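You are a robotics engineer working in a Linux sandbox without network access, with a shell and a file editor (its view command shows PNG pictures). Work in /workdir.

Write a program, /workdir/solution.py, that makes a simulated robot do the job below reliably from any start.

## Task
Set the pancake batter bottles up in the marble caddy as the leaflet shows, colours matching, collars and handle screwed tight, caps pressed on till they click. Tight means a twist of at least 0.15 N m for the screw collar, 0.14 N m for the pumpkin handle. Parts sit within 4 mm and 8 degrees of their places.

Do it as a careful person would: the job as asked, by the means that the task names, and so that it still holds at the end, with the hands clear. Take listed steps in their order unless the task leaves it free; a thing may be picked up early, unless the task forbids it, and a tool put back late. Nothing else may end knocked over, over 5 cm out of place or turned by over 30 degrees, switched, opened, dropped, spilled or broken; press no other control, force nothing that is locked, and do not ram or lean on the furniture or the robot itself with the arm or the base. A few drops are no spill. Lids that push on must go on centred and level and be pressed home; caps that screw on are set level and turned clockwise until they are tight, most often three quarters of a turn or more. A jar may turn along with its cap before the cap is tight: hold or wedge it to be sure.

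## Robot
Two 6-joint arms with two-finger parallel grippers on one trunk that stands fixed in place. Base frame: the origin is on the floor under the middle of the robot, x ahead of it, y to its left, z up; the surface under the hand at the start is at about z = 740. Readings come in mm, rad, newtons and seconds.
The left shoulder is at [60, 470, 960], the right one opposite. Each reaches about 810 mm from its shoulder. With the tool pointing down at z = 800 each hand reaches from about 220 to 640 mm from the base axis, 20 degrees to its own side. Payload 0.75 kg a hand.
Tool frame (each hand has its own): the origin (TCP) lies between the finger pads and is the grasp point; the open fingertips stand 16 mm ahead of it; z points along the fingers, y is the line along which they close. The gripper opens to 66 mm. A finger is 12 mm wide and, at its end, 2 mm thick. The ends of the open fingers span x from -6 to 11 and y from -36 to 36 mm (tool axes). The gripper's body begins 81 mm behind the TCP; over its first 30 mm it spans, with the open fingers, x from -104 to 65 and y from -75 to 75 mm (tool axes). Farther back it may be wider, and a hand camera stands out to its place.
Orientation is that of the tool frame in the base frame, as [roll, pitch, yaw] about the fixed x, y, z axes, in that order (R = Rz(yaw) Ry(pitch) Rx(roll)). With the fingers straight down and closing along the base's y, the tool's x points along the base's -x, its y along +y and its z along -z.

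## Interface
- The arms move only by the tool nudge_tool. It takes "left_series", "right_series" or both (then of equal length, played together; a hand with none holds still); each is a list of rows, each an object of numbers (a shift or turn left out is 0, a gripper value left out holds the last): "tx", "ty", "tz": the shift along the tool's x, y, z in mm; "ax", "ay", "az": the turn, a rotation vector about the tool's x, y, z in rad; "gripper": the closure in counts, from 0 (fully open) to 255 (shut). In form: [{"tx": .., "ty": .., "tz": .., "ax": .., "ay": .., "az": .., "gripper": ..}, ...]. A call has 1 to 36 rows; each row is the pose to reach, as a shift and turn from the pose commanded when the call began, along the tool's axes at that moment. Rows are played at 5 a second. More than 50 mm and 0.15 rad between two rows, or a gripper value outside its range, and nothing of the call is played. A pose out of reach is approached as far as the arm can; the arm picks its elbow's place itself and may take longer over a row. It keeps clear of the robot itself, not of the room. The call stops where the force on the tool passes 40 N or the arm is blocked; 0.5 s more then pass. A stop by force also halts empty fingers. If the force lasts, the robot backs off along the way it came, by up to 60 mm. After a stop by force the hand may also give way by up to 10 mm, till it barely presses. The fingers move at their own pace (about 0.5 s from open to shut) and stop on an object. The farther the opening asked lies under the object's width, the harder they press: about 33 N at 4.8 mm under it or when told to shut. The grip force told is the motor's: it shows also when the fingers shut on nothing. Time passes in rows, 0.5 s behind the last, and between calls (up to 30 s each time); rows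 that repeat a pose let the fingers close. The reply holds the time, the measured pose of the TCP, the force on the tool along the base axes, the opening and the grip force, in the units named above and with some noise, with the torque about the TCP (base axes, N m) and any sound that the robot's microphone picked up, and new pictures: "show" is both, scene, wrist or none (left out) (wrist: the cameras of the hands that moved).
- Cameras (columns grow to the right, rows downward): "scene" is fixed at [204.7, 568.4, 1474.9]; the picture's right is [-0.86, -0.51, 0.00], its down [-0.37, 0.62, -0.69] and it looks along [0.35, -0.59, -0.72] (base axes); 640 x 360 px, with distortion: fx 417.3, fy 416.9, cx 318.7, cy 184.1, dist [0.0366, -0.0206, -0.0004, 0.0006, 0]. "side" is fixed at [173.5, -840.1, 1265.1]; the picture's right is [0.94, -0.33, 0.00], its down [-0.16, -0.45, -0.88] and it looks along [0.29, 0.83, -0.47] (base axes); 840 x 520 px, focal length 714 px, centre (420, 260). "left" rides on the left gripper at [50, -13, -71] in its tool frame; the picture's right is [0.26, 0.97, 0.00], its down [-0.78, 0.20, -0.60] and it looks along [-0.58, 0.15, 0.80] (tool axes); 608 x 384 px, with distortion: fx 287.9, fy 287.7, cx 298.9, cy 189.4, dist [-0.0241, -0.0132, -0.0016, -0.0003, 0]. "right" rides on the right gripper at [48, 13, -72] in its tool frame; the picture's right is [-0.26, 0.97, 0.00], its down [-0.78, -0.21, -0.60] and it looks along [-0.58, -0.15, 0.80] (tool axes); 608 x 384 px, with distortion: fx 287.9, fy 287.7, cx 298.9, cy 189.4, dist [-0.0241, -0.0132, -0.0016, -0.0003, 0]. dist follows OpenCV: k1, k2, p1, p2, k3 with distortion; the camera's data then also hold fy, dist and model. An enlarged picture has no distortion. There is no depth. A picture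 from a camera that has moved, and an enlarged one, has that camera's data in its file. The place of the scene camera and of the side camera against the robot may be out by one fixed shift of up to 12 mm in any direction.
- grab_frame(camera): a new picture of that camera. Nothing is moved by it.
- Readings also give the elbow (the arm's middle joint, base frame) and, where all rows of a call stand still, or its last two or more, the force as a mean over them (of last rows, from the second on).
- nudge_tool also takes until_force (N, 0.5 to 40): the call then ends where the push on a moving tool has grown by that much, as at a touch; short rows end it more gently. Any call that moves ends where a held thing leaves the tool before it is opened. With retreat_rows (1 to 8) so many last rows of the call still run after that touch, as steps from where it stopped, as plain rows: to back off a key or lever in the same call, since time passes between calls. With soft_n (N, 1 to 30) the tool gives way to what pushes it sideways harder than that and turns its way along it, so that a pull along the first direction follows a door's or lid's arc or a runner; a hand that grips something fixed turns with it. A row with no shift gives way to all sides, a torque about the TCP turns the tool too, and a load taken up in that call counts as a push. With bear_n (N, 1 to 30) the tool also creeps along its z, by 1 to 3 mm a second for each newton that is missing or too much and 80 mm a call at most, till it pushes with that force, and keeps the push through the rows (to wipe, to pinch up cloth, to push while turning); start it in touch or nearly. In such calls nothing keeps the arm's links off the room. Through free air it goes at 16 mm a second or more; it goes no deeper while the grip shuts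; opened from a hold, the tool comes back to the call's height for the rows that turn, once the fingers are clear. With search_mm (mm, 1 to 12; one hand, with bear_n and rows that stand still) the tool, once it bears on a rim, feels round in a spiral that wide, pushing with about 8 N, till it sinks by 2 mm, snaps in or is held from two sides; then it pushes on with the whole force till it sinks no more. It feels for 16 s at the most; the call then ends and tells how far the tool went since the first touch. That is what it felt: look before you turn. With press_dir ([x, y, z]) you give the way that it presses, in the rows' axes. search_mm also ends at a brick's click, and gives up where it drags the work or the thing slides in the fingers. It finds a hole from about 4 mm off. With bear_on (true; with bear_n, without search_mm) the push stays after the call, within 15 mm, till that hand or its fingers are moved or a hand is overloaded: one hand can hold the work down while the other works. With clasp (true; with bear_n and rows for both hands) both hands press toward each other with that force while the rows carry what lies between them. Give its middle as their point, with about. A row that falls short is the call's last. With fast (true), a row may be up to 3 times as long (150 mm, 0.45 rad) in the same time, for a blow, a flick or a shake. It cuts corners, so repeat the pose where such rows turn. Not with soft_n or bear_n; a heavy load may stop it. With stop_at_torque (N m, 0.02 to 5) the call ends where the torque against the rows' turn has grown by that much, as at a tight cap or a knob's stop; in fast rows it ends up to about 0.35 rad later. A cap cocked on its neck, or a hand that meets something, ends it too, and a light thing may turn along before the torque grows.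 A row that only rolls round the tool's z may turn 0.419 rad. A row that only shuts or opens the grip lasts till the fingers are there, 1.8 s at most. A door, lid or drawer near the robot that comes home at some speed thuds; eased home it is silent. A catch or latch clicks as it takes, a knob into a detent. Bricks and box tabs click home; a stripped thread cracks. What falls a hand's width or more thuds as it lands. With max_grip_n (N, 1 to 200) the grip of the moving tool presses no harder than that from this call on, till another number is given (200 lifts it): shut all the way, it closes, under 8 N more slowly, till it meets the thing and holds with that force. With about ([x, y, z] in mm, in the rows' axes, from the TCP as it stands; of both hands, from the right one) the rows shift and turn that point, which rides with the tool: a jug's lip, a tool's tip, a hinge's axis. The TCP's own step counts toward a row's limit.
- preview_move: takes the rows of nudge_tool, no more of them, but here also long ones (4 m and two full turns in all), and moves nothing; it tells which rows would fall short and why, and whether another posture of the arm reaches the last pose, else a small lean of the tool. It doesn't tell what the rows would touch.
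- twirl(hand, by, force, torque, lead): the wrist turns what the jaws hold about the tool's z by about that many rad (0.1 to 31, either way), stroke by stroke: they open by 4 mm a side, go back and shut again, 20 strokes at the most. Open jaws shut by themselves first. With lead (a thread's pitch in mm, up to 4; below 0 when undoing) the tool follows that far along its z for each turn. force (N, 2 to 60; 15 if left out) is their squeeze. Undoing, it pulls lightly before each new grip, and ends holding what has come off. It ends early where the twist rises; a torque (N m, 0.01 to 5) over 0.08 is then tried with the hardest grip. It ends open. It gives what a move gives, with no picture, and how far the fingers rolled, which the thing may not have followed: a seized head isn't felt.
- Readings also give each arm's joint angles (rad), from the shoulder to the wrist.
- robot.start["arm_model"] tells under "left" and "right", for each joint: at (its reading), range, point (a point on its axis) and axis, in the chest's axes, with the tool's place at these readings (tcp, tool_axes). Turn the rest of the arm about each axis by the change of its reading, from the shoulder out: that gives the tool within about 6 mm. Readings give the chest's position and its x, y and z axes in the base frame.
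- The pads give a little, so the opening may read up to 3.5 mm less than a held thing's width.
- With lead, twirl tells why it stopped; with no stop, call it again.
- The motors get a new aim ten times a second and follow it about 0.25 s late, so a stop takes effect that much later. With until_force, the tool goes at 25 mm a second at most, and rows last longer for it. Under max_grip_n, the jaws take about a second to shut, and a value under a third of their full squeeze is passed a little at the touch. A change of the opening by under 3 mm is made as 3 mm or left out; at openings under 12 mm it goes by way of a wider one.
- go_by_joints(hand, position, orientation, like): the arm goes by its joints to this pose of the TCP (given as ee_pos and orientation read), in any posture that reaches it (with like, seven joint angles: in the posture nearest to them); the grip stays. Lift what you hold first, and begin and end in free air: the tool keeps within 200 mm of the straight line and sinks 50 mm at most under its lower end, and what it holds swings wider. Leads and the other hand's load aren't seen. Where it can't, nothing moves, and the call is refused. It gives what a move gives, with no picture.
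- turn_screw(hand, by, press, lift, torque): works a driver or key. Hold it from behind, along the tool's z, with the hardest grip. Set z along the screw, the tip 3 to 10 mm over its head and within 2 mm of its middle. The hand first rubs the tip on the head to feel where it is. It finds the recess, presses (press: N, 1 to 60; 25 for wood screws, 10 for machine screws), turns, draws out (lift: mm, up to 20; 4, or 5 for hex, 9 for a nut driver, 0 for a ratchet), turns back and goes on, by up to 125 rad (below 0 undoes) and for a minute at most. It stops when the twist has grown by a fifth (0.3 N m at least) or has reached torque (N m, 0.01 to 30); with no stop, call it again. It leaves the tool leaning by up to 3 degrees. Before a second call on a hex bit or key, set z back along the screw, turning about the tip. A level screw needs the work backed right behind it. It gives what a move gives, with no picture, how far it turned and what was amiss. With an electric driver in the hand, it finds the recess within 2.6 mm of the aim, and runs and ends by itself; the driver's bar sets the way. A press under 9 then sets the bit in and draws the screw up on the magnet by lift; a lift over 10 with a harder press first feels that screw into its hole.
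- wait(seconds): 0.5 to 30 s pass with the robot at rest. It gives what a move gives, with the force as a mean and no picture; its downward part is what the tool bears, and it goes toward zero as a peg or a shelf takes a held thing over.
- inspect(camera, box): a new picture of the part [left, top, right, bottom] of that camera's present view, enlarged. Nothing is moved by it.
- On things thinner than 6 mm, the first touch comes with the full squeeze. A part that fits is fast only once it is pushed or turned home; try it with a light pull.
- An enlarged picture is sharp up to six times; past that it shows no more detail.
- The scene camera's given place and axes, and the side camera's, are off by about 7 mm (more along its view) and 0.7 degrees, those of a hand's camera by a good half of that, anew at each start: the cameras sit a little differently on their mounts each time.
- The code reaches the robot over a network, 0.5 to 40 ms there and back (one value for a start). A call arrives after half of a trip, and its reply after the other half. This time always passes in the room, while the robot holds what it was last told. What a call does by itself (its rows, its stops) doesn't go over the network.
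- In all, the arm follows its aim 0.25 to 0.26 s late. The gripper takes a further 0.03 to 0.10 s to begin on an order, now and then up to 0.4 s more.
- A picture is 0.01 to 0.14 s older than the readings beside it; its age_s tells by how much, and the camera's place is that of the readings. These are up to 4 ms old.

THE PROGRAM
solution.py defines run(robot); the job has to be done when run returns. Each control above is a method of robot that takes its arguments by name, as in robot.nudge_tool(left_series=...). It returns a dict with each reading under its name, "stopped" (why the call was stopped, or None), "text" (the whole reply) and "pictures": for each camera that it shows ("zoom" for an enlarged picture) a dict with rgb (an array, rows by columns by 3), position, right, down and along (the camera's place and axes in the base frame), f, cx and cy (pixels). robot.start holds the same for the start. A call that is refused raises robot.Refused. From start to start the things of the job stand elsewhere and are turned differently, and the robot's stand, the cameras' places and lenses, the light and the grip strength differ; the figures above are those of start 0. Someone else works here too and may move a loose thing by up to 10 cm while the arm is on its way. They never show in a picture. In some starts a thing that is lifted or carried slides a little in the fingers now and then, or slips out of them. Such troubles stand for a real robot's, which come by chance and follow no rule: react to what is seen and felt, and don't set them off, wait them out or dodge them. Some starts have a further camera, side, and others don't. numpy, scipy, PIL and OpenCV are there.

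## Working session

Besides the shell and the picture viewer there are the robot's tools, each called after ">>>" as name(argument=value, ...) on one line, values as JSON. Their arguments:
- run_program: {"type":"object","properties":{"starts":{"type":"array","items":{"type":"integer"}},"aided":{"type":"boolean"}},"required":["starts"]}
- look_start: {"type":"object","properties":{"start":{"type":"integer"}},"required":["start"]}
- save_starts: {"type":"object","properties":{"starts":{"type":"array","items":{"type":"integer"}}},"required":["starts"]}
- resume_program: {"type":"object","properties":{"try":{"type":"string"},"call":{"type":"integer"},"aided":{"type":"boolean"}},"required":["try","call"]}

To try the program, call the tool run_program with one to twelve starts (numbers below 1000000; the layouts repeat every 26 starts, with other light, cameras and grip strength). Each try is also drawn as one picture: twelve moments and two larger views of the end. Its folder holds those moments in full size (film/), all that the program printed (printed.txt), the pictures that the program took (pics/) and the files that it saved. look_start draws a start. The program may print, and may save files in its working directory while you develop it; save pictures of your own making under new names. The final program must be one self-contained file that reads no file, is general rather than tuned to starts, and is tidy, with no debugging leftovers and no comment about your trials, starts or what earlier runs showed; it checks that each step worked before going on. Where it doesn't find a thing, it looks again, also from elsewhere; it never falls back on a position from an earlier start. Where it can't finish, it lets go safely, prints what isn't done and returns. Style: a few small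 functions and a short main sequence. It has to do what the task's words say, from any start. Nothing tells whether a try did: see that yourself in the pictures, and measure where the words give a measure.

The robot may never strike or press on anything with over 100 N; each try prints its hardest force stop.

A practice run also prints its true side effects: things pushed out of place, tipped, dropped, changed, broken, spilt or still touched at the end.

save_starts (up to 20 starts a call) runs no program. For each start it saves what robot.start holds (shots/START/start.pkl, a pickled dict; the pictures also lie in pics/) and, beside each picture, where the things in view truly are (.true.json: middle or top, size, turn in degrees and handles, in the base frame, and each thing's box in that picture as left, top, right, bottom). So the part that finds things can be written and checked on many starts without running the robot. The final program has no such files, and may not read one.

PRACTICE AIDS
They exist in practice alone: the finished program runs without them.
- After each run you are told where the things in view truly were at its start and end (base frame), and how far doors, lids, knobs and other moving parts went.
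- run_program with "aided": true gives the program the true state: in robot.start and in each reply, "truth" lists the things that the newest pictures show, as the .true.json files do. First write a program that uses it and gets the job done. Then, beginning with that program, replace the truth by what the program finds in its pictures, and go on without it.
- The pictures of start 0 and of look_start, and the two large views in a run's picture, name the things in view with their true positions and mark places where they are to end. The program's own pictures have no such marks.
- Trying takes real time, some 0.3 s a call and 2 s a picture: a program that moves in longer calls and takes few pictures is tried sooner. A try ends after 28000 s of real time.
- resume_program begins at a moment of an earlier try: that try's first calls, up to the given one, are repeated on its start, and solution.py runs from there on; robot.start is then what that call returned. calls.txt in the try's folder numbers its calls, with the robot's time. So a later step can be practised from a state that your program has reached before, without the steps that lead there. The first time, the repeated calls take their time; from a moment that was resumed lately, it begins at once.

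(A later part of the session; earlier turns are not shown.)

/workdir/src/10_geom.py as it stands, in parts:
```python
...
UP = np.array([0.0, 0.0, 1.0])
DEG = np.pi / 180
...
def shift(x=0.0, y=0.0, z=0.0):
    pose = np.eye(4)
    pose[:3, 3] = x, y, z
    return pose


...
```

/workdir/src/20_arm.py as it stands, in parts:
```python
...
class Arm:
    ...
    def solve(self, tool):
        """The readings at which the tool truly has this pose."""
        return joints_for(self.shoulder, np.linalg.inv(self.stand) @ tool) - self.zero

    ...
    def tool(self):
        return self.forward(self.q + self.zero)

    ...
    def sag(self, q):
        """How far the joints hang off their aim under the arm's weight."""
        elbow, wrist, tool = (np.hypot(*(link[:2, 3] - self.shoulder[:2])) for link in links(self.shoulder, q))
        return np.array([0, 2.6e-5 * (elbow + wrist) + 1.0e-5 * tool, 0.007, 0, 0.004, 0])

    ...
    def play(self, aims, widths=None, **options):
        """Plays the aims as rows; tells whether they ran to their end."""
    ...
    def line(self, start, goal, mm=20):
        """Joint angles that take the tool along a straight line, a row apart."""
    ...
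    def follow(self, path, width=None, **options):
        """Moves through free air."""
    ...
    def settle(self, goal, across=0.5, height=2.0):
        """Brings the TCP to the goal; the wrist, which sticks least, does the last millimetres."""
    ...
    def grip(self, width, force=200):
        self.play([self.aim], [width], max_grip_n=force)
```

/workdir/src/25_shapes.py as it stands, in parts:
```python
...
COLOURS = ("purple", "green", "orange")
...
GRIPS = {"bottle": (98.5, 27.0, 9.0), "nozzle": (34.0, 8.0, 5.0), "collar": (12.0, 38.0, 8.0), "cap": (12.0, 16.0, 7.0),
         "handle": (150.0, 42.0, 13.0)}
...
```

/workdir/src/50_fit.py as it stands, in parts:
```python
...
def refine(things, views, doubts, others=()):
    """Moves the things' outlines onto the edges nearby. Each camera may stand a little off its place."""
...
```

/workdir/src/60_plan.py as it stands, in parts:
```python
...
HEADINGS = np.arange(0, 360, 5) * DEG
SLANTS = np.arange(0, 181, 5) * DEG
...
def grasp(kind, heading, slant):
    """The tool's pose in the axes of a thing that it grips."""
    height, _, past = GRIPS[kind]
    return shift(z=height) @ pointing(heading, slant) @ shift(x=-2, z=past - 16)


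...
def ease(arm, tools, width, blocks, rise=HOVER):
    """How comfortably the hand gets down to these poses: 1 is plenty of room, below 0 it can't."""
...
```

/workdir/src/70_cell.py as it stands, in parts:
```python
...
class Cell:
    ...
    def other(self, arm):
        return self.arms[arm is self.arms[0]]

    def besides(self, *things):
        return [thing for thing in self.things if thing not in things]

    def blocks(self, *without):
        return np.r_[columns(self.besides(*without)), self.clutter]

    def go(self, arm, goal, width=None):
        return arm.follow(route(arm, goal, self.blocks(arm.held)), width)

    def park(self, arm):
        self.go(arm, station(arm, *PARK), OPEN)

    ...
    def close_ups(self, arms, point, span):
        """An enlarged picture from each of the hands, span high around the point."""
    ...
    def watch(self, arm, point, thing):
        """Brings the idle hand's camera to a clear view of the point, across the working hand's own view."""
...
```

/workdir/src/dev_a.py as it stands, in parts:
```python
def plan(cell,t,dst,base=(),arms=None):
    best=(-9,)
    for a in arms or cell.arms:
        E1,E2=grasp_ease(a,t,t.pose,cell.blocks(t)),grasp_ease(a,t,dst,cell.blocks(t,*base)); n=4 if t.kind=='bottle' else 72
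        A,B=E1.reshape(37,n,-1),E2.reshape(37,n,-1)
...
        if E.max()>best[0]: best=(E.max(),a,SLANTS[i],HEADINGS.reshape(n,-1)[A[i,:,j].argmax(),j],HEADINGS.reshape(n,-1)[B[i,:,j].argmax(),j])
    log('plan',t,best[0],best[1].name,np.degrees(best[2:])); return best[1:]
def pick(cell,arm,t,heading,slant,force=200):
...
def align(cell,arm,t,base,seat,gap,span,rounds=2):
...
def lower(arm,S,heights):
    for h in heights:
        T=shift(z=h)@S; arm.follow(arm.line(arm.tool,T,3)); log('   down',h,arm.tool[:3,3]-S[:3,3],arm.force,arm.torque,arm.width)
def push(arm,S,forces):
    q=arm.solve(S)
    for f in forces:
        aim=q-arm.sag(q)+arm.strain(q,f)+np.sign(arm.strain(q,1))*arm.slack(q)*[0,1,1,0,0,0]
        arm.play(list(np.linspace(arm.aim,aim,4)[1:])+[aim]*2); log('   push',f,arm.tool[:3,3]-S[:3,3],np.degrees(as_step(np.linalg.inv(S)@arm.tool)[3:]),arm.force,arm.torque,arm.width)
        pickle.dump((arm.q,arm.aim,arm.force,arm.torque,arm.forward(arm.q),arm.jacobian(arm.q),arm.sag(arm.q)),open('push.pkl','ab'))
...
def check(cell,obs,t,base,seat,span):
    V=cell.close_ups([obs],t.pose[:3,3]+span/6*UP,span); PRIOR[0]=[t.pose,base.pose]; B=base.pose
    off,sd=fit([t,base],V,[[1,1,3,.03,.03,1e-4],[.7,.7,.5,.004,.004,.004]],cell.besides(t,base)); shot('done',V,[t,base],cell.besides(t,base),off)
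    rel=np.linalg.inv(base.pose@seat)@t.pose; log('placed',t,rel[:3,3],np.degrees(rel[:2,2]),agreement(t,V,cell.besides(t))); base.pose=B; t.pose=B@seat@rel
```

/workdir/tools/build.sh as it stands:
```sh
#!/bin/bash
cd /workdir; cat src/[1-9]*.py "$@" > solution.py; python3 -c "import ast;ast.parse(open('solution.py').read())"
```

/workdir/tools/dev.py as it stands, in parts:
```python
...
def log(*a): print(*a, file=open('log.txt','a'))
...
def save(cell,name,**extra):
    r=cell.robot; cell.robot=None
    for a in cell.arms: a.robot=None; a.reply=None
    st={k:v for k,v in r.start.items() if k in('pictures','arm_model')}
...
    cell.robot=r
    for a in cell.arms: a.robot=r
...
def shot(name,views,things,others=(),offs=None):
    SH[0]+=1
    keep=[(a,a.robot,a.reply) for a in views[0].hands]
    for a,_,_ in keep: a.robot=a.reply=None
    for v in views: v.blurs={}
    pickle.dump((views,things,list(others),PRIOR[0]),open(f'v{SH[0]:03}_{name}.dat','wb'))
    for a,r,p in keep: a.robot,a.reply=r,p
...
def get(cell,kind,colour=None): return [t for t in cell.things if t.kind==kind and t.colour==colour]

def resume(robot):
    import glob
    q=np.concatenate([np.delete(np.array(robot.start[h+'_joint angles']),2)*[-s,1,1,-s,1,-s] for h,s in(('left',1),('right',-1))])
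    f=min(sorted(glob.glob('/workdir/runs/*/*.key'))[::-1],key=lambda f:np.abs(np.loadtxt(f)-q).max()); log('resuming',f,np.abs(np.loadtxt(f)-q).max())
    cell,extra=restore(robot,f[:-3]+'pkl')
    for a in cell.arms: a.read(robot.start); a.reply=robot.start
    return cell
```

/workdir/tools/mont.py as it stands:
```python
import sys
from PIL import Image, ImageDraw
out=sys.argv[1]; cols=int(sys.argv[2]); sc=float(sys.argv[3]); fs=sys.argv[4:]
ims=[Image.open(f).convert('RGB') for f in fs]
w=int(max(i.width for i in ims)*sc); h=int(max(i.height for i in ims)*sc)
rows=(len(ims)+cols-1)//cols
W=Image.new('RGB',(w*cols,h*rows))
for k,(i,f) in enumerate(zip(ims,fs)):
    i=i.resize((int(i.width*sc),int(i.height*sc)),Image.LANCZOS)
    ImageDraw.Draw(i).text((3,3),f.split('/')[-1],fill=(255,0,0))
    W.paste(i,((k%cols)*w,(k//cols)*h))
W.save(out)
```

```bash
cd /workdir && cat src/60_plan.py src/70_cell.py tools/dev.py
```

```text
# ---------------------------------------------------------------- planning

HEADINGS = np.arange(0, 360, 5) * DEG
SLANTS = np.arange(0, 181, 5) * DEG
HOVER = 45.0


def grasp(kind, heading, slant):
    """The tool's pose in the axes of a thing that it grips."""
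    height, _, past = GRIPS[kind]
    return shift(z=height) @ pointing(heading, slant) @ shift(x=-2, z=past - 16)


def hand_points(arm, width):
    """Points on the outside of a hand, in the tool's axes."""
    finger = [(x, width / 2 + y, 16 - 66 * t) for t in np.linspace(0, 1, 7) for x, y in
              ((8 + 23 * t, 0), (8 + 23 * t, 2 + 20 * t), (-3 - 22 * t, 2 + 20 * t))]
    finger += [(28, width / 2 + y, -68) for y in (0, 15, 30)]
    rail = [(x, y, z) for x, z in ((28, -81), (28, -103), (-28, -81)) for y in np.linspace(-75, 75, 11)]
    camera = [(x, y - 13 * arm.side, z) for x, z in ((40, -76), (54, -68), (63, -80), (52, -90)) for y in (-8, 0, 8)]
    body = [(x, y, z) for x, z in ((-65, -81), (-104, -81), (-104, -135), (35, -130), (35, -170)) for y in (-22, 0, 22)]
    return np.array(finger + [(x, -y, z) for x, y, z in finger] + rail + camera + body)


def columns(things):
    """Things as upright columns (x, y, radius, top) that hold them."""
    found = []
    for thing in things:
        for piece in (p for p in thing.pieces if not p.flat):
            points, along = carry(thing.pose, piece.points), piece.points[:, 2]
            count = 1 + int(np.ptp(along) * np.sin(lean(thing.pose)) / 15)
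            middles = carry(thing.pose, np.outer(along.min() + np.ptp(along) * (np.arange(count) + 0.5) / count, UP))
            radius = np.linalg.norm(points[:, None, :2] - middles[:, :2], axis=2).min(1).max()
            found += [(*middle[:2], radius, points[:, 2].max()) for middle in middles]
    return np.reshape(found, (-1, 4))


def clearance(points, blocks):
    """The least gap between each set of points and the blocks."""
    gap = np.full(points.shape[:-2], 100.0)
    low, high = points.min(-2), points.max(-2)
    for x, y, radius, top in blocks:
        near = (np.maximum(low[..., :2] - (x, y), (x, y) - high[..., :2]).max(-1) < radius + 40) & (low[..., 2] < top + 40)
        some = points[near]
        gap[near] = np.minimum(gap[near], np.maximum(np.hypot(some[..., 0] - x, some[..., 1] - y) - radius, some[..., 2] - top).min(-1))
    return gap


def freedom(arm, tools):
    """How far the joints are from their limits at these poses; below 0 where they can't be reached."""
    q = arm.solve(tools)
    return np.nan_to_num(np.minimum(q - JOINT_LOW, JOINT_HIGH - q).min(-1), nan=-1.0)


def ease(arm, tools, width, blocks, rise=HOVER):
    """How comfortably the hand gets down to these poses: 1 is plenty of room, below 0 it can't."""
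    room = np.minimum(freedom(arm, tools), freedom(arm, shift(z=rise) @ tools)) / 0.25
    room[np.abs(tools[..., 2, 1]) > 0.1] = -1
    able = room > 0
    points = carry(tools[able], hand_points(arm, width))
    floor = points[..., 2] - TABLE + np.where(hand_points(arm, width)[:, 2] > 0, 8, 0)
    room[able] = np.minimum(room[able], (np.minimum(clearance(points, blocks), floor.min(-1)) - 4) / 12)
    return np.minimum(room, 1 + room / 20)


def opening(kind):
    return min(GRIPS[kind][1] + 20, OPEN)


def grasp_ease(arm, thing, pose, blocks):
    """The ease of each grasp, by slant and heading, on the thing at this pose."""
    return ease(arm, pose @ grasp(thing.kind, HEADINGS, SLANTS[:, None]), opening(thing.kind), blocks)


def raised(arm, tool, height):
    """The pose lifted to this height, and drawn in where the arm could not reach it."""
    tool = shift(z=max(height - tool[2, 3], 0)) @ tool
    wrist = tool[:3, 3] - HAND_LENGTH * tool[:3, 2] - arm.shoulder
    excess = 1 - np.sqrt(590 ** 2 - wrist[2] ** 2) / np.hypot(*wrist[:2])
    return shift(*(-max(excess, 0) * wrist[:2])) @ tool


def route(arm, goal, blocks):
    """Joint angles that take the hand, and what it holds, to the goal over whatever stands between."""
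    points = hand_points(arm, arm.width)
    if arm.held:
        points = np.r_[points, carry(arm.grasp, np.concatenate([piece.points[::5] for piece in arm.held.pieces]))]
    start, best = arm.tool, None
    for height in np.arange(min(start[2, 3], goal[2, 3]), 1080, 15):
        first, last = raised(arm, start, height), raised(arm, goal, height)
        over = arm.forward(np.linspace(arm.solve(first), arm.solve(last), 30) + arm.zero)
        swept = carry(over, points)
        gap = min(clearance(swept, blocks).min(), swept[..., 2].min() - TABLE)
        if not np.isnan(over).any() and (best is None or gap > best[0]):
            best = gap, first, last
        if best and best[0] > 22:
            break
    if best is None:
        raise Failed(f"no way there for the {arm.name} arm")
    _, first, last = best
    return arm.line(start, first) + arm.sweep(arm.solve(first), arm.solve(last)) + arm.line(last, goal)


# ---------------------------------------------------------------- the work cell

# Survey poses of the left hand, mirrored for the right: x, y, z, then heading inward, tilt and roll in degrees.
SURVEY = [(270, 170, 1020, 25, -10, 0), (380, 140, 1000, 0, 5, 0), (440, 160, 930, 12, 35, 0), (480, 135, 920, 68, 38, 0),
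          (490, 230, 960, 45, 15, 25), (560, 330, 960, 25, 15, -20), (560, 420, 970, -15, 10, 0), (420, 400, 940, 50, 30, 0),
          (290, 420, 1020, 5, -5, 0), (250, 300, 1000, 70, 0, 0), (350, 260, 930, 20, 15, -45), (330, 200, 1060, 40, 15, 30)]
PARK = (330, 400, 1000, 20, 10, 0)


def station(arm, x, y, z, heading, tilt, roll):
    return shift(x, arm.side * y, z) @ pointing(-arm.side * heading * DEG, tilt * DEG) @ turn(2, arm.side * roll * DEG)


class Cell:
    """The robot, and what it knows of the table."""

    def __init__(self, robot):
        self.robot, self.arms = robot, [Arm(robot, "left"), Arm(robot, "right")]
        self.things, self.clutter = [], np.zeros((0, 4))

    def other(self, arm):
        return self.arms[arm is self.arms[0]]

    def besides(self, *things):
        return [thing for thing in self.things if thing not in things]

    def blocks(self, *without):
        return np.r_[columns(self.besides(*without)), self.clutter]

    def go(self, arm, goal, width=None):
        return arm.follow(route(arm, goal, self.blocks(arm.held)), width)

    def park(self, arm):
        self.go(arm, station(arm, *PARK), OPEN)

    def survey(self, stations):
        """Moves both hands through the stations, and gives the pictures from each."""
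        views = []
        for place in stations:
            paths = [arm.sweep(arm.q, arm.solve(station(arm, *place))) for arm in self.arms]
            aims = [arm.aims(path + path[-1:] * (max(map(len, paths)) + 1 - len(path))) for arm, path in zip(self.arms, paths)]
            reply = self.robot.nudge_tool(**{arm.name + "_series": arm.rows(a) for arm, a in zip(self.arms, aims)}, show="wrist")
            for arm, path, a in zip(self.arms, paths, aims):
                arm.aim, travel = a[-1], path[-1] - arm.q
                arm.read(reply)
                arm.rest_aim(travel)
            views += [View(arm, reply["pictures"][arm.name], self.arms) for arm in self.arms]
        return views

    def close_ups(self, arms, point, span):
        """An enlarged picture from each of the hands, span high around the point."""
        reply, views = self.robot.wait(seconds=0.5), []
        for arm in self.arms:
            arm.read(reply)
        for arm in arms:
            picture = self.robot.start["pictures"][arm.name]
            size = np.array(picture["rgb"].shape[1::-1])
            seen = carry(np.linalg.inv(arm.tool @ arm.mount @ arm.eye), point[None])[0]
            half = size / 2 * np.clip(span * picture["f"] / seen[2] / size[1], 1 / 6, 1)
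            middle = np.clip(seen[:2] / seen[2] * picture["f"] + [picture["cx"], picture["cy"]], half, size - half)
            zoom = self.robot.inspect(camera=arm.name, box=np.r_[middle - half, middle + half].round().astype(int).tolist())
            views.append(View(arm, zoom["pictures"]["zoom"], self.arms))
        return views

    def watch(self, arm, point, thing):
        """Brings the idle hand's camera to a clear view of the point, across the working hand's own view."""
        worker = self.other(arm)
        taken = carry(worker.tool, hand_points(worker, worker.width))
        blocks = np.r_[self.blocks(), np.c_[taken[::4, :2], np.full(len(taken[::4]), 25), taken[::4, 2] + 100]]
        heading, tilt, far = np.meshgrid(HEADINGS, np.arange(10, 50, 10) * DEG, (170, 210, 260, 320))
        tools = pointing(heading.ravel(), tilt.ravel())
        ways = (tools @ arm.eye)[:, :3, :3] @ unit(np.array([0, -0.25, 1]))
        eyes = point - ways * far.ravel()[:, None]
        tools[:, :3, 3] += eyes - (tools @ arm.eye)[:, :3, 3]
        own = unit(point - (worker.tool @ worker.eye)[:3, 3])
        score = np.linalg.norm(np.cross(ways, own), axis=1) + np.hypot(*ways[:, :2].T) - far.ravel() / 400
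        score = np.where(ease(arm, tools, OPEN, blocks, 0) > 0.9, score, -9)
        sights = np.linspace(point - 45 * ways, eyes, 30, axis=1)
        score += np.minimum(clearance(sights, self.blocks(thing, worker.held)), 15) / 15
        self.go(arm, tools[score.argmax()], OPEN)


import pickle, time, os, copy
np.set_printoptions(precision=2, suppress=True, linewidth=170)
import sys, types
_m=sys.modules['devmod']=types.ModuleType('devmod')
for _c in(Cell,Arm,Thing,Piece,View): _c.__module__='devmod'; setattr(_m,_c.__name__,_c)
def log(*a): print(*a, file=open('log.txt','a'))
KIND={'batter bottle':'bottle','piping nozzle':'nozzle','screw collar':'collar','nozzle cap':'cap','pumpkin handle':'handle','marble caddy':'caddy','handle rest':'rest'}
class Spy:
    def __init__(s,robot): s.r=robot; s.start=robot.start; s.Refused=robot.Refused; s.n=0; s.truth={}; s.last={}; s.cell=None; s.t=0
    def __getattr__(s,k):
        if k.startswith('__'): raise AttributeError(k)
        f=getattr(s.r,k)
        def call(**kw):
            r=f(**kw); s.n+=1; s.t=r.get('time_s',s.t)
            for t in r.get('truth',[]) or []: s.truth[(t['name'],tuple(t['centre']))]=t
            if r.get('truth'): s.last=r['truth']
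            snd=[l for l in r['text'].split('\n') if 'sound' in l.lower() or 'hear' in l.lower() or 'microph' in l.lower()]
            if r.get('stopped') or snd: log('   !',s.n,k,r.get('stopped'),snd)
            print(s.n,k,{a:(len(b) if a.endswith('series') else b) for a,b in kw.items()},'\n',r['text'],file=open('texts.txt','a'))
            return r
        return call
def save(cell,name,**extra):
    r=cell.robot; cell.robot=None
    for a in cell.arms: a.robot=None; a.reply=None
    st={k:v for k,v in r.start.items() if k in('pictures','arm_model')}
    pickle.dump((cell,st,extra),open(name+'.pkl','wb')); np.savetxt(name+'.key',np.r_[cell.arms[0].q,cell.arms[1].q]); log('== saved',name,'call',r.n,'t',r.t)
    cell.robot=r
    for a in cell.arms: a.robot=r
def restore(robot,path):
    cell,st,extra=pickle.load(open(path,'rb')); r=Spy(robot); r.start=st; cell.robot=r
    for a in cell.arms: a.robot=r
    for t in cell.things: t.pieces=pieces_of(t.kind,t.colour)
    return cell,extra
def draw(view,things,others=(),off=(0,0,0),gamma=0.8):
    im=(255*(view.rgb/255.)**gamma).astype(np.uint8)
    for t in things:
        p,n,_=outline(t,view,[o for o in (*things,*others) if o is not t])
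        for u in view.project(p-np.array(off)): cv2.circle(im,tuple((u*16).astype(int).tolist()),12,(255,0,0),-1,cv2.LINE_AA,4)
    return im
SH=[0]; PRIOR=[None]
def shot(name,views,things,others=(),offs=None):
    SH[0]+=1
    keep=[(a,a.robot,a.reply) for a in views[0].hands]
    for a,_,_ in keep: a.robot=a.reply=None
    for v in views: v.blurs={}
    pickle.dump((views,things,list(others),PRIOR[0]),open(f'v{SH[0]:03}_{name}.dat','wb'))
    for a,r,p in keep: a.robot,a.reply=r,p
    cv2.imwrite(f'v{SH[0]:03}_{name}.png',np.hstack([draw(v,things,others,(0,0,0) if offs is None else offs[i]) for i,v in enumerate(views)])[...,::-1])
def from_truth(truth,views):
    c=[t for t in truth if t['name']=='marble caddy'][0]
    T=Thing('caddy',pose=shift(*c['centre'][:2],740)); P0=T.pose
    g=np.array([(x,y,z,0,0,0) for x in range(-15,16,3) for y in range(-15,16,3) for z in range(-6,7,3)],float)
    T.pose=T.pose@as_pose(g[agreement(T,views,steps=g,blur=1.5).argmax()]); refine([T],views,[[10,10,10,.05,.05,.05]])
    W=T.pose@np.linalg.inv(P0); things=[T]
    g=np.array([(x,y,z,0,0,0) for x in range(-4,5,2) for y in range(-4,5,2) for z in range(-2,3,2)],float)
    for t in truth:
        k=KIND.get(t['name'])
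        if k in(None,'caddy'): continue
        P=W@shift(*t['centre'][:2],740)@turn(2,t['yaw']*DEG)
        if k=='handle': P=W@shift(*t['centre'])@turn(2,(t['yaw']-90)*DEG)@turn(1,t['tilt']*DEG)@shift(z=-87.5)
        best=max((Thing(k,c,P) for c in (COLOURS if k in('bottle','collar','cap') else [None])),key=lambda o:agreement(o,views,steps=g,blur=1).max())
        best.pose=P@as_pose(g[agreement(best,views,steps=g,blur=1).argmax()]); things.append(best)
    for T in things[1:]:
        refine([T],views,[[5,5,5,.003,.003,.1 if T.kind in('bottle','rest') else 1e-4] if T.kind!='handle' else [5,5,5,.1,.1,1e-4]],[o for o in things if o is not T])
    return things
def begin(robot):
    r=Spy(robot); cell=Cell(r); views=cell.survey(SURVEY); calibrate(cell.arms,views)
    for t in robot.start['truth']: r.truth[(t['name'],tuple(t['centre']))]=t
    cell.things=from_truth(list(r.truth.values()),views)
    F=np.array([t.pose[:3,3] for t in cell.things if t.kind!='handle']); a,b,c=np.linalg.lstsq(np.c_[F[:,:2],np.ones(len(F))],F[:,2])[0]
    S=shift(z=TABLE)@as_pose(np.r_[0,0,0,-b,a,0])@shift(z=-c)
    for arm in cell.arms: arm.stand=S
    for t in cell.things:
        t.pose=S@t.pose
        if t.kind!='handle': t.pose=shift(*t.pose[:2,3],TABLE)@turn(2,np.arctan2(t.pose[1,0],t.pose[0,0]))
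    c=cell.things[0].pose[:3,3]
    cell.clutter=np.array([(c[0]+145+h*.57,c[1]+y,14,740+h) for y in np.linspace(-240,220,24) for h in np.linspace(20,265,10)])
    for arm in cell.arms: cell.park(arm)
    return cell
def get(cell,kind,colour=None): return [t for t in cell.things if t.kind==kind and t.colour==colour]

def resume(robot):
    import glob
    q=np.concatenate([np.delete(np.array(robot.start[h+'_joint angles']),2)*[-s,1,1,-s,1,-s] for h,s in(('left',1),('right',-1))])
    f=min(sorted(glob.glob('/workdir/runs/*/*.key'))[::-1],key=lambda f:np.abs(np.loadtxt(f)-q).max()); log('resuming',f,np.abs(np.loadtxt(f)-q).max())
    cell,extra=restore(robot,f[:-3]+'pkl')
    for a in cell.arms: a.read(robot.start); a.reply=robot.start
    return cell
```

```bash
cd /workdir && cat src/dev_a.py src/dev_b.py; ls runs/013_start7; cat runs/013_start7/log.txt
```

```text
def plan(cell,t,dst,base=(),arms=None):
    best=(-9,)
    for a in arms or cell.arms:
        E1,E2=grasp_ease(a,t,t.pose,cell.blocks(t)),grasp_ease(a,t,dst,cell.blocks(t,*base)); n=4 if t.kind=='bottle' else 72
        A,B=E1.reshape(37,n,-1),E2.reshape(37,n,-1)
        E=np.minimum(A.max(1),B.max(1))-0.3*SLANTS[:,None]; i,j=np.unravel_index(E.argmax(),E.shape)
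        if E.max()>best[0]: best=(E.max(),a,SLANTS[i],HEADINGS.reshape(n,-1)[A[i,:,j].argmax(),j],HEADINGS.reshape(n,-1)[B[i,:,j].argmax(),j])
    log('plan',t,best[0],best[1].name,np.degrees(best[2:])); return best[1:]
def pick(cell,arm,t,heading,slant,force=200):
    G=grasp(t.kind,heading,slant); cell.go(arm,shift(z=30)@t.pose@G,OPEN)
    pt=(t.pose@G)[:3,3]; V=cell.close_ups([arm],pt-10*UP,70); P=t.pose
    a0=agreement(t,V,cell.besides(t)); PRIOR[0]=[P]; off,sd=fit([t],V,[[2,2,.5,.002,.002,.02 if t.kind=='bottle' else 1e-4]],cell.besides(t))
    log('hover look',t,a0,agreement(t,V,cell.besides(t)),as_step(np.linalg.inv(P)@t.pose),sd[:3]); shot('hover',V,[t],cell.besides(t),off)
    T=t.pose@G; arm.follow(arm.line(arm.tool,shift(z=15)@T),opening(t.kind)); arm.settle(shift(z=15)@T,1.5,4)
    arm.follow(arm.line(arm.tool,T,5)); arm.settle(T,1.0,1.2); log('at grasp',arm.tool[:3,3]-T[:3,3],arm.force)
    arm.grip(0,force); log('gripped',arm.width,arm.squeeze,arm.tool[:3,3]-T[:3,3])
    arm.held,arm.grasp=t,np.linalg.inv(arm.tool)@t.pose
    arm.follow(arm.line(arm.tool,shift(z=HOVER)@T)); log('lifted',arm.width,arm.force,arm.tool[:3,3]-T[:3,3])
def align(cell,arm,t,base,seat,gap,span,rounds=2):
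    for k in range(rounds):
        t.pose=arm.tool@arm.grasp; pt=(base.pose@seat)[:3,3]
        V=cell.close_ups([arm,cell.other(arm)],(pt+t.pose[:3,3])/2+span/6*UP,span); t.pose=P=arm.tool@arm.grasp; B=base.pose
        PRIOR[0]=[P,B]; off,sd=fit([t,base],V,[[2.5,2.5,4,.05,.05,.05 if t.kind=='bottle' else 1e-4],[.7,.7,.5,.004,.004,.004]],cell.besides(t,base))
        arm.grasp=np.linalg.inv(arm.tool)@t.pose; shot('align',V,[t,base],cell.besides(t,base),off)
        rel=np.linalg.inv(base.pose@seat)@t.pose; spin=np.arctan2(rel[1,0],rel[0,0])
        d=[1,1,1,57,57,57]; log('align',t,'inhand',as_step(np.linalg.inv(P)@t.pose)*d,'base',as_step(np.linalg.inv(B)@base.pose)*d,'off',off.ravel(),'\n      rel',rel[:3,3],np.degrees(rel[:2,2]),agreement(t,V,cell.besides(t)),agreement(base,V,cell.besides(base)))
        if t.kind=='bottle': spin=np.round(spin/(np.pi/2))*np.pi/2
        S=base.pose@seat@turn(2,spin)@np.linalg.inv(arm.grasp)
        base.pose=B@as_pose(as_step(np.linalg.inv(B)@base.pose)*.5)
        arm.settle(shift(z=gap)@S,0.4,2.5); log('   settled',arm.tool[:3,3]-S[:3,3])
    return S
def lower(arm,S,heights):
    for h in heights:
        T=shift(z=h)@S; arm.follow(arm.line(arm.tool,T,3)); log('   down',h,arm.tool[:3,3]-S[:3,3],arm.force,arm.torque,arm.width)
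def push(arm,S,forces):
    q=arm.solve(S)
    for f in forces:
        aim=q-arm.sag(q)+arm.strain(q,f)+np.sign(arm.strain(q,1))*arm.slack(q)*[0,1,1,0,0,0]
        arm.play(list(np.linspace(arm.aim,aim,4)[1:])+[aim]*2); log('   push',f,arm.tool[:3,3]-S[:3,3],np.degrees(as_step(np.linalg.inv(S)@arm.tool)[3:]),arm.force,arm.torque,arm.width)
        pickle.dump((arm.q,arm.aim,arm.force,arm.torque,arm.forward(arm.q),arm.jacobian(arm.q),arm.sag(arm.q)),open('push.pkl','ab'))
def let_go(cell,arm,t):
    aim=arm.q-arm.sag(arm.q); arm.play(list(np.linspace(arm.aim,aim,3)[1:])); t.pose=arm.tool@arm.grasp; arm.grip(opening(t.kind)); arm.held=None
    arm.follow(arm.line(arm.tool,shift(z=HOVER)@arm.tool))
def check(cell,obs,t,base,seat,span):
    V=cell.close_ups([obs],t.pose[:3,3]+span/6*UP,span); PRIOR[0]=[t.pose,base.pose]; B=base.pose
    off,sd=fit([t,base],V,[[1,1,3,.03,.03,1e-4],[.7,.7,.5,.004,.004,.004]],cell.besides(t,base)); shot('done',V,[t,base],cell.besides(t,base),off)
    rel=np.linalg.inv(base.pose@seat)@t.pose; log('placed',t,rel[:3,3],np.degrees(rel[:2,2]),agreement(t,V,cell.besides(t))); base.pose=B; t.pose=B@seat@rel
def run(robot):
    cell=resume(robot); cad=cell.things[0]
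    for c in COLOURS: get(cell,'bottle',c)[0].pose=cad.pose@shift(*POCKETS[c],8)
    N=get(cell,'nozzle')
    for c,t in zip(COLOURS,N):
        b=get(cell,'bottle',c)[0]; seat=shift(z=102)
        arm,slant,h0,h1=plan(cell,t,b.pose@seat,[b]); obs=cell.other(arm)
        cell.park(obs); pick(cell,arm,t,h0,slant)
        cell.go(arm,shift(z=18)@b.pose@seat@grasp('nozzle',h1,slant)); t.pose=arm.tool@arm.grasp
        cell.watch(obs,(b.pose@seat)[:3,3]+15*UP,b); save(cell,'n_'+c)
        S=align(cell,arm,t,b,seat,13,80)
        lower(arm,S,[9]); arm.settle(shift(z=9)@S,.4,3); lower(arm,S,[4,0,-4]); let_go(cell,arm,t)
        check(cell,obs,t,b,seat,70); cell.park(obs)
    cell.park(arm); save(cell,'s2')
calls.txt
film
film.png
log.txt
n_green.key
n_green.pkl
n_orange.key
n_orange.pkl
n_purple.key
n_purple.pkl
pics
printed.txt
s2.key
s2.pkl
solution.py
texts.txt
v001_hover.dat
v001_hover.png
v002_align.dat
v002_align.png
v003_align.dat
v003_align.png
v004_done.dat
v004_done.png
v005_hover.dat
v005_hover.png
v006_align.dat
v006_align.png
v007_align.dat
v007_align.png
v008_done.dat
v008_done.png
v009_hover.dat
v009_hover.png
v010_align.dat
v010_align.png
v011_align.dat
v011_align.png
v012_done.dat
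v012_done.png
resuming /workdir/runs/012_start7/s1.key 0.002782465033067505
plan nozzle 0.6201851797390214 right [ 55. 235.  55.]
hover look nozzle [0.51] [0.52] [ 1.2   0.9  -0.23 -0.   -0.    0.  ] [0.82 0.86 0.43]
at grasp [-0.59  0.32  0.38] [-2.3 -1.   1.4]
gripped 6.4 32.8 [0.22 0.72 1.15]
lifted 6.4 [ 1.7  0.7 -2.3] [-1.71  0.42 42.73]
== saved n_purple call 10 t 222.0
align nozzle inhand [ 0.66 -0.5   1.9   0.8  -0.9  -0.01] base [ 1.47  2.97 -1.21  0.03  0.1  -0.09] off [-0.46 -0.57  0.88  0.21  0.34 -0.61] 
      rel [-7.56 -1.55 20.56] [1.34 0.62] [0.4] [0.54]
   settled [-0.04 -0.08 13.73]
align nozzle inhand [-2.53 -2.9  -1.64 -0.68  1.63  0.06] base [ 0.32  0.43  0.42 -0.45 -0.12  0.1 ] off [ 0.59  0.71  0.08 -0.42 -0.2  -0.02] 
      rel [ 3.46  3.21 11.13] [-1.81 -1.17] [0.53] [0.45]
   settled [ 0.32  0.08 14.4 ]
   down 9 [-0.57  0.97 14.54] [-1.3 -0.6  0.2] [ 0.02 -0.03 -0.02] 6.4
   down 4 [ 0.33 -0.03  4.95] [0.  0.3 0.8] [0.   0.05 0.03] 6.4
   down 0 [ 0.52 -0.08  0.65] [ 0.  -1.   0.4] [-0.04  0.01  0.06] 6.4
   down -4 [0.81 0.42 0.39] [0.7 0.4 1. ] [-0.03  0.    0.04] 6.4
placed nozzle [ 0.82 -0.12 -0.19] [-0.48  1.88] [0.36]
plan nozzle 0.947619295745615 right [ 25. 100.  45.]
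hover look nozzle [0.46] [0.44] [-0.24  1.25  0.08  0.   -0.   -0.  ] [0.58 0.63 0.42]
at grasp [0.4  0.71 0.65] [-1.1  0.2  1. ]
gripped 6.7 33.2 [0.59 0.63 0.66]
lifted 6.7 [ 0.4  0.1 -0.7] [ 1.05 -0.11 44.9 ]
== saved n_green call 52 t 272.8
align nozzle inhand [-0.7  -0.81 -5.13  3.89 -0.71 -0.03] base [ 1.85  1.54  0.62 -0.07 -0.29 -0.01] off [ 0.21 -0.03 -0.45 -0.15  0.   -0.03] 
      rel [-2.67 -1.75 10.52] [-3.08 -1.38] [0.44] [0.74]
   settled [-0.36  0.49 13.06]
align nozzle inhand [ 0.03  0.02  4.95 -4.87 -0.07 -0.38] base [ 0.31  0.59  0.39 -0.21  0.15 -0.27] off [ 0.24  0.2  -0.46 -0.21 -0.08 -0.  ] 
      rel [-0.15  0.38 17.92] [3.58 2.77] [0.57] [0.73]
   settled [-0.63 -0.08 14.62]
   down 9 [-0.72  0.89 10.1 ] [ 0.3 -0.4  0.4] [-0.03  0.07 -0.04] 6.4
   down 4 [0.38 2.1  7.52] [0.4 0.8 3.9] [-0.1   0.03 -0.02] 6.4
   down 0 [1.35 2.45 7.03] [-0.7 -0.5  4.4] [-0.11  0.09 -0.01] 6.4
   down -4 [ 1.74  1.38 -0.08] [-2.8 -1.6  4.1] [ 0.02 -0.06 -0.07] 6.7
placed nozzle [0.46 5.12 0.43] [-0.13 -2.46] [0.38]
plan nozzle 0.7439804139927784 right [ 45. 335.  50.]
hover look nozzle [0.18] [0.56] [ 0.69  0.5  -0.18 -0.   -0.   -0.  ] [0.76 0.66 0.42]
at grasp [0.14 0.41 0.72] [ 1.6  1.2 -0.5]
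gripped 6.4 33.0 [-0.15 -0.29 -0.06]
lifted 6.4 [ 1.1 -0.5 -2. ] [ 1.03 -0.4  45.19]
== saved n_orange call 103 t 329.7
align nozzle inhand [ 0.65  0.05 -0.44  0.25  0.33 -0.  ] base [ 1.74  1.48 -0.91 -0.45 -0.21  0.02] off [ 0.58  0.38 -0.11 -0.49 -0.49 -0.  ] 
      rel [-3.67 -0.3  18.96] [ 0.67 -0.28] [0.55] [0.59]
   settled [-0.07  0.78 14.82]
align nozzle inhand [-0.2  -0.11 -0.01  0.01  0.14  0.05] base [ 0.42  1.07 -0.98 -0.03  0.14  0.43] off [ 0.69  0.23 -0.32 -0.49 -0.11 -0.1 ] 
      rel [ 0.13  0.89 15.45] [-0.21  0.09] [0.52] [0.64]
   settled [-1.09  0.11 14.49]
   down 9 [ 0.19  0.37 10.51] [0.6 1.  0.7] [-0.04  0.03 -0.02] 6.4
   down 4 [ 0.93 -0.54  5.24] [-0.2  0.3  1.4] [0.03 0.04 0.03] 6.4
   down 0 [0.32 1.03 1.12] [0.2 0.7 3.7] [-0.12  0.05 -0.01] 6.4
   down -4 [0.65 1.35 0.65] [0.7 1.2 5.2] [ 0.08 -0.13  0.05] 6.4
placed nozzle [-0.66 -0.54 -0.32] [0.27 0.58] [0.42]
== saved s2 call 140 t 367.1
```

```bash
cd /workdir && python tools/mont.py tmp/m.png 2 0.6 runs/013_start7/v002_align.png runs/013_start7/v003_align.png runs/013_start7/v004_done.png runs/013_start7/v006_align.png runs/013_start7/v007_align.png runs/013_start7/v008_done.png runs/013_start7/v010_align.png runs/013_start7/v011_align.png; tail -5 runs/013_start7/calls.txt; head -3 runs/013_start7/calls.txt; nproc; free -g
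```

```text
272 358.1 s nudge_tool
273 359.1 s wait
274 359.1 s inspect
275 363.0 s nudge_tool
276 367.1 s nudge_tool
1 1.6 s nudge_tool
2 3.3 s nudge_tool
3 5.3 s nudge_tool
2
               total        used        free      shared  buff/cache   available
Mem:               3           0           3           0           0           3
Swap:              0           0           0
```

View /workdir/tmp/m.png

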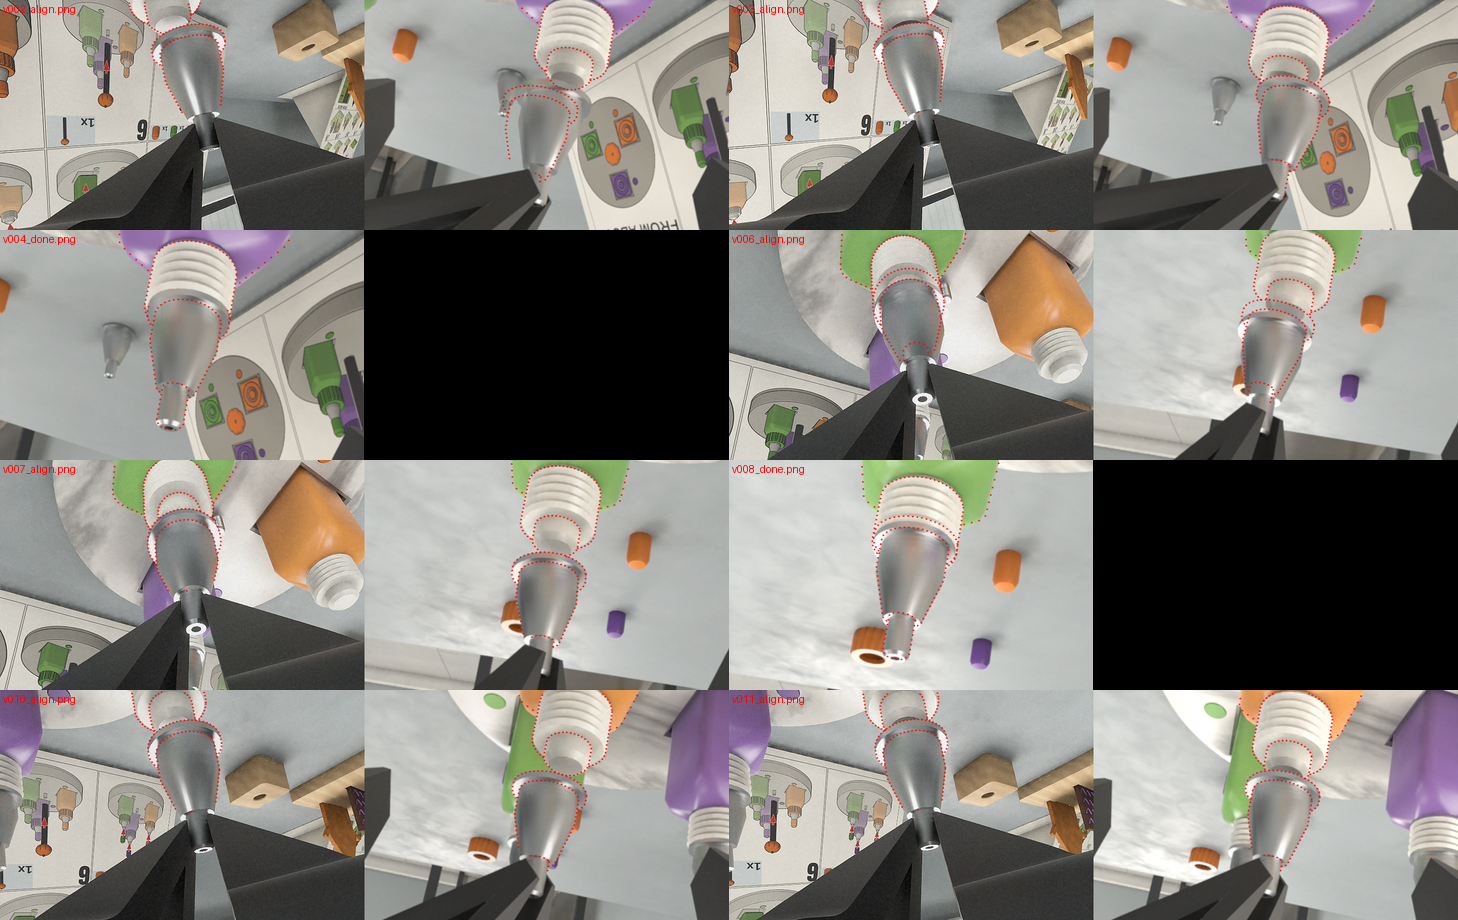

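View /workdir/runs/013_start7/film.png

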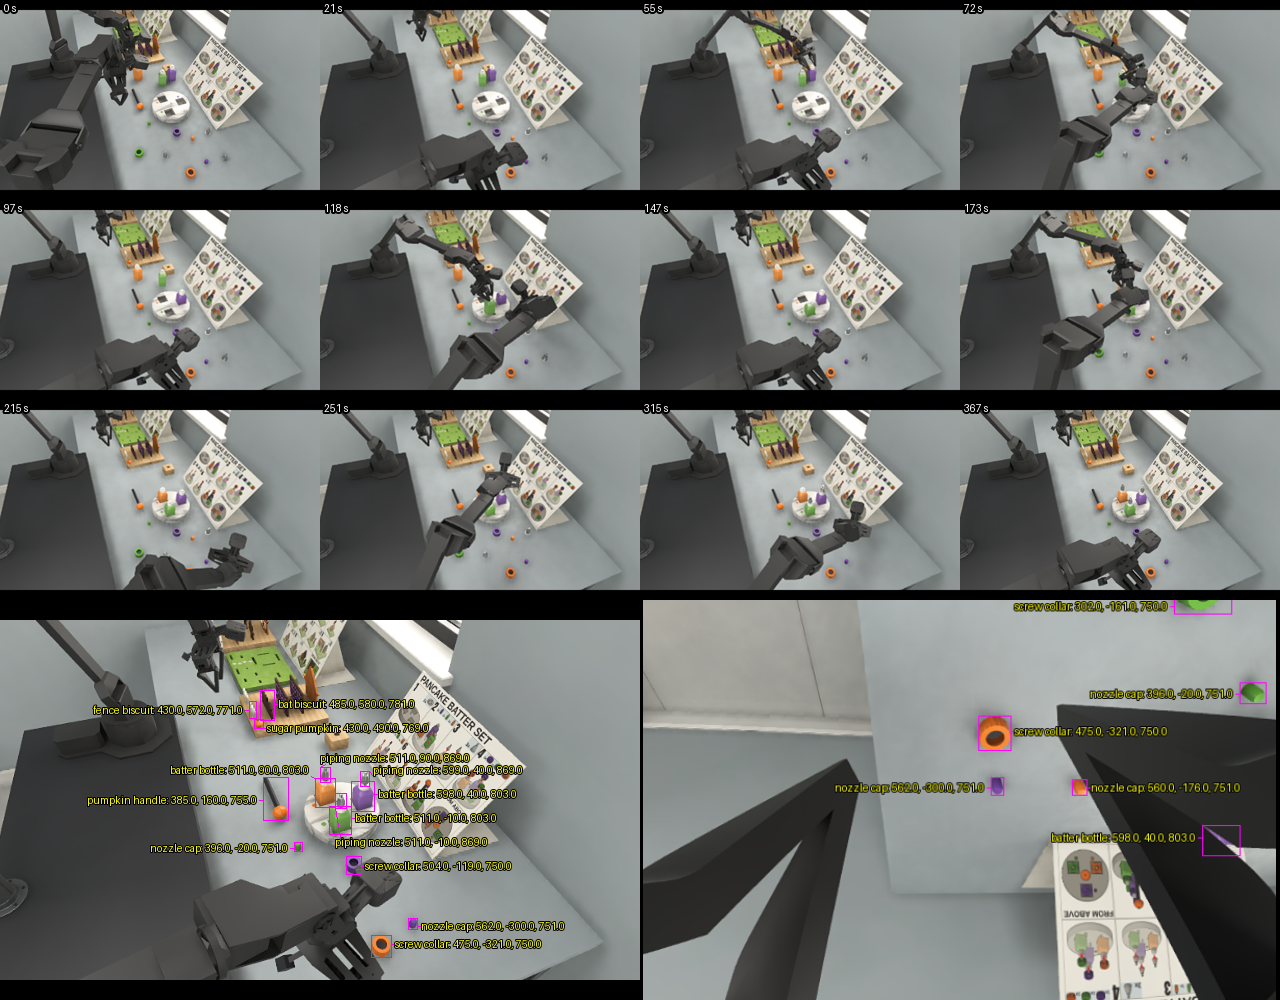

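```bash
cd /workdir
cat > src/dev_c.py <<'E'
def window(cell,t,pose,base,arms=None):
    best=(-1,)
    for a in arms or cell.arms:
        E=ease(a,pose@grasp(t.kind,HEADINGS,SLANTS[:13,None]),GRIPS[t.kind][1]+14,cell.blocks(t,*base),10)
        for i,row in enumerate(E):
            ok=np.r_[row,row]>0.1; n=0
            for j,o in enumerate(ok):
                n=n+1 if o else 0
                if n>best[0]: best=(n,a,SLANTS[i],j*5*DEG,(j-n+1)*5*DEG)
    log('window',t,best[1].name,np.degrees(best[2:])); return best[1:]
def arc(arm,pose,kind,slant,h0,h1,dz=0,step=5*DEG):
    return [arm.solve(shift(z=dz)@pose@grasp(kind,h,slant)) for h in np.linspace(h0,h1,int(abs(h1-h0)/step)+2)[1:]]
def state(arm,pose):
    rel=np.linalg.inv(pose)@arm.tool@shift(x=2,z=16-GRIPS['collar'][2])
    return f'{rel[:3,3]} h {np.degrees(np.arctan2(rel[1,1],rel[0,1]))%360-90:.1f} F{arm.force} T{arm.torque} w{arm.width} {arm.squeeze}'
def tr(cell,name): return [(t['centre'],t.get('yaw'),t.get('tilt')) for t in cell.robot.last if t['name']==name and t['centre'][2]>800]
def run(robot):
    GRIPS['collar']=(14.,38.,8.)
    cell=resume(robot); cad=cell.things[0]
    for c,n in zip(COLOURS,get(cell,'nozzle')): n.pose=get(cell,'bottle',c)[0].pose@shift(z=102)
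    for c in ('green',):
        b=get(cell,'bottle',c)[0]; t=get(cell,'collar',c)[0]; n=get(cell,'nozzle')[COLOURS.index(c)]; seat=shift(z=90)
        arm,slant,h0,h1=plan(cell,t,b.pose@seat,[b,n]); obs=cell.other(arm)
        cell.park(obs); pick(cell,arm,t,h0,slant)
        cell.go(arm,shift(z=56)@b.pose@seat@grasp('collar',h1,slant)); t.pose=arm.tool@arm.grasp
        cell.watch(obs,(b.pose@seat)[:3,3]+25*UP,b)
        S=b.pose@seat@grasp('collar',h1,slant); arm.settle(shift(z=52)@S,1,3); lower(arm,S,[32])
        S=align(cell,arm,t,b,seat,28,90)
        lower(arm,S,[20,15,10,5,0,-4]); push(arm,shift(z=-2)@S,[3]); 
        V=cell.close_ups([obs],(b.pose@seat)[:3,3]+15*UP,70); t.pose=arm.tool@arm.grasp; shot('set',V,[t,b]); log(tr(cell,'screw collar'))
        aim=arm.q-arm.sag(arm.q); arm.play(list(np.linspace(arm.aim,aim,3)[1:])); t.pose=arm.tool@arm.grasp; arm.grip(52); arm.held=None
        check(cell,obs,t,b,seat,70); log(tr(cell,'screw collar')); save(cell,'c_set')
        _,sl,hi,lo=window(cell,t,t.pose,[b,n],[arm]); P=t.pose
        if hi-lo>60*DEG: m=(hi+lo)/2; hi,lo=m+30*DEG,m-30*DEG
        arm.follow(arm.line(arm.tool,shift(z=50)@arm.tool)); cell.go(arm,shift(z=50)@P@grasp('collar',hi,sl),52); arm.follow(arm.line(arm.tool,P@grasp('collar',hi,sl),8))
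        cell.watch(obs,(b.pose@seat)[:3,3]+15*UP,b)
        for k in range(12):
            arm.settle(P@grasp('collar',hi,sl),1,2); log('stroke',k,state(arm,P)); arm.grip(0,8); log('   grip',state(arm,P))
            mid=(hi+lo)/2
            arm.follow(arc(arm,P,'collar',sl,hi,mid,-2)); log('   half',state(arm,P))
            arm.follow(arc(arm,P,'collar',sl,mid,lo,-2)); log('   end ',state(arm,P))
            arm.grip(52); V=cell.close_ups([obs],(b.pose@seat)[:3,3]+15*UP,70); B=b.pose
            refine([t,b],V,[[.3,.3,2,.02,.02,1e-4],[.7,.7,.5,.004,.004,.004]],cell.besides(t,b)); shot('stroke',V,[t,b]); rel=np.linalg.inv(b.pose)@t.pose; b.pose=B; t.pose=B@rel
            log('   rel',rel[:3,3],tr(cell,'screw collar'),tr(cell,'batter bottle'))
            arm.follow(arc(arm,P,'collar',sl,lo,hi))
E
tools/build.sh tools/dev.py src/dev_a.py src/dev_c.py; python -c "import solution"
```

```text
(no output)
```

>>> resume_program(try="013_start7", call=276, aided=true)

```text
start 7: the program ran to its end; ended at 609 s after 174 calls; force stops 0; side effects: pb collar green is still touched; picture: runs/014_start7/film.png
truly, at the start (base frame, mm): batter bottle middle [446.0, 340.0, 795.0], turned 124.0 degrees; piping nozzle middle [647.0, -312.0, 759.0], turned 172.0 degrees; batter bottle middle [569.0, 241.0, 795.0], turned 162.0 degrees; piping nozzle middle [408.0, -210.0, 759.0], turned -136.0 degrees; batter bottle middle [639.0, 262.0, 795.0], turned -90.0 degrees; piping nozzle middle [648.0, -169.0, 759.0], turned 77.0 degrees; screw collar middle [475.0, -321.0, 750.0], turned 16.0 degrees; nozzle cap middle [560.0, -176.0, 751.0], turned -46.0 degrees; screw collar middle [302.0, -161.0, 750.0], turned -178.0 degrees; nozzle cap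 middle [396.0, -20.0, 751.0], turned -91.0 degrees; screw collar middle [504.0, -119.0, 750.0], turned 87.0 degrees; nozzle cap middle [562.0, -300.0, 751.0], turned 128.0 degrees; pumpkin handle middle [385.0, 160.0, 755.0], turned 2.0 degrees; marble caddy middle [540.0, 40.0, 765.0], turned -90.0 degrees; sugar pumpkin middle [430.0, 490.0, 769.0], turned -90.0 degrees; handle rest middle [650.0, 340.0, 760.0], turned -90.0 degrees
truly, at the end (base frame, mm): batter bottle middle [507.0, 86.0, 803.0], turned 2.0 degrees; piping nozzle middle [596.0, 40.0, 869.0], turned -171.0 degrees; batter bottle middle [509.0, -12.0, 805.0], turned -177.0 degrees; piping nozzle middle [507.0, -7.0, 870.0], turned -55.0 degrees; batter bottle middle [595.0, 39.0, 803.0], turned -88.0 degrees; piping nozzle middle [507.0, 86.0, 869.0], turned 78.0 degrees; screw collar middle [475.0, -321.0, 750.0], turned 16.0 degrees; nozzle cap middle [560.0, -176.0, 751.0], turned -46.0 degrees; screw collar middle [508.0, -9.0, 850.0], turned 51.0 degrees; nozzle cap middle [396.0, -20.0, 751.0], turned -91.0 degrees; screw collar middle [504.0, -119.0, 750.0], turned 87.0 degrees; nozzle cap middle [562.0, -300.0, 751.0], turned 128.0 degrees; pumpkin handle middle [385.0, 160.0, 755.0], turned 2.0 degrees; marble caddy middle [537.0, 37.0, 765.0], turned -87.0 degrees; leaflet middle [797.0, 36.0, 873.0], turned -92.0 degrees; handle rest middle [650.0, 340.0, 760.0], turned -90.0 degrees
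```

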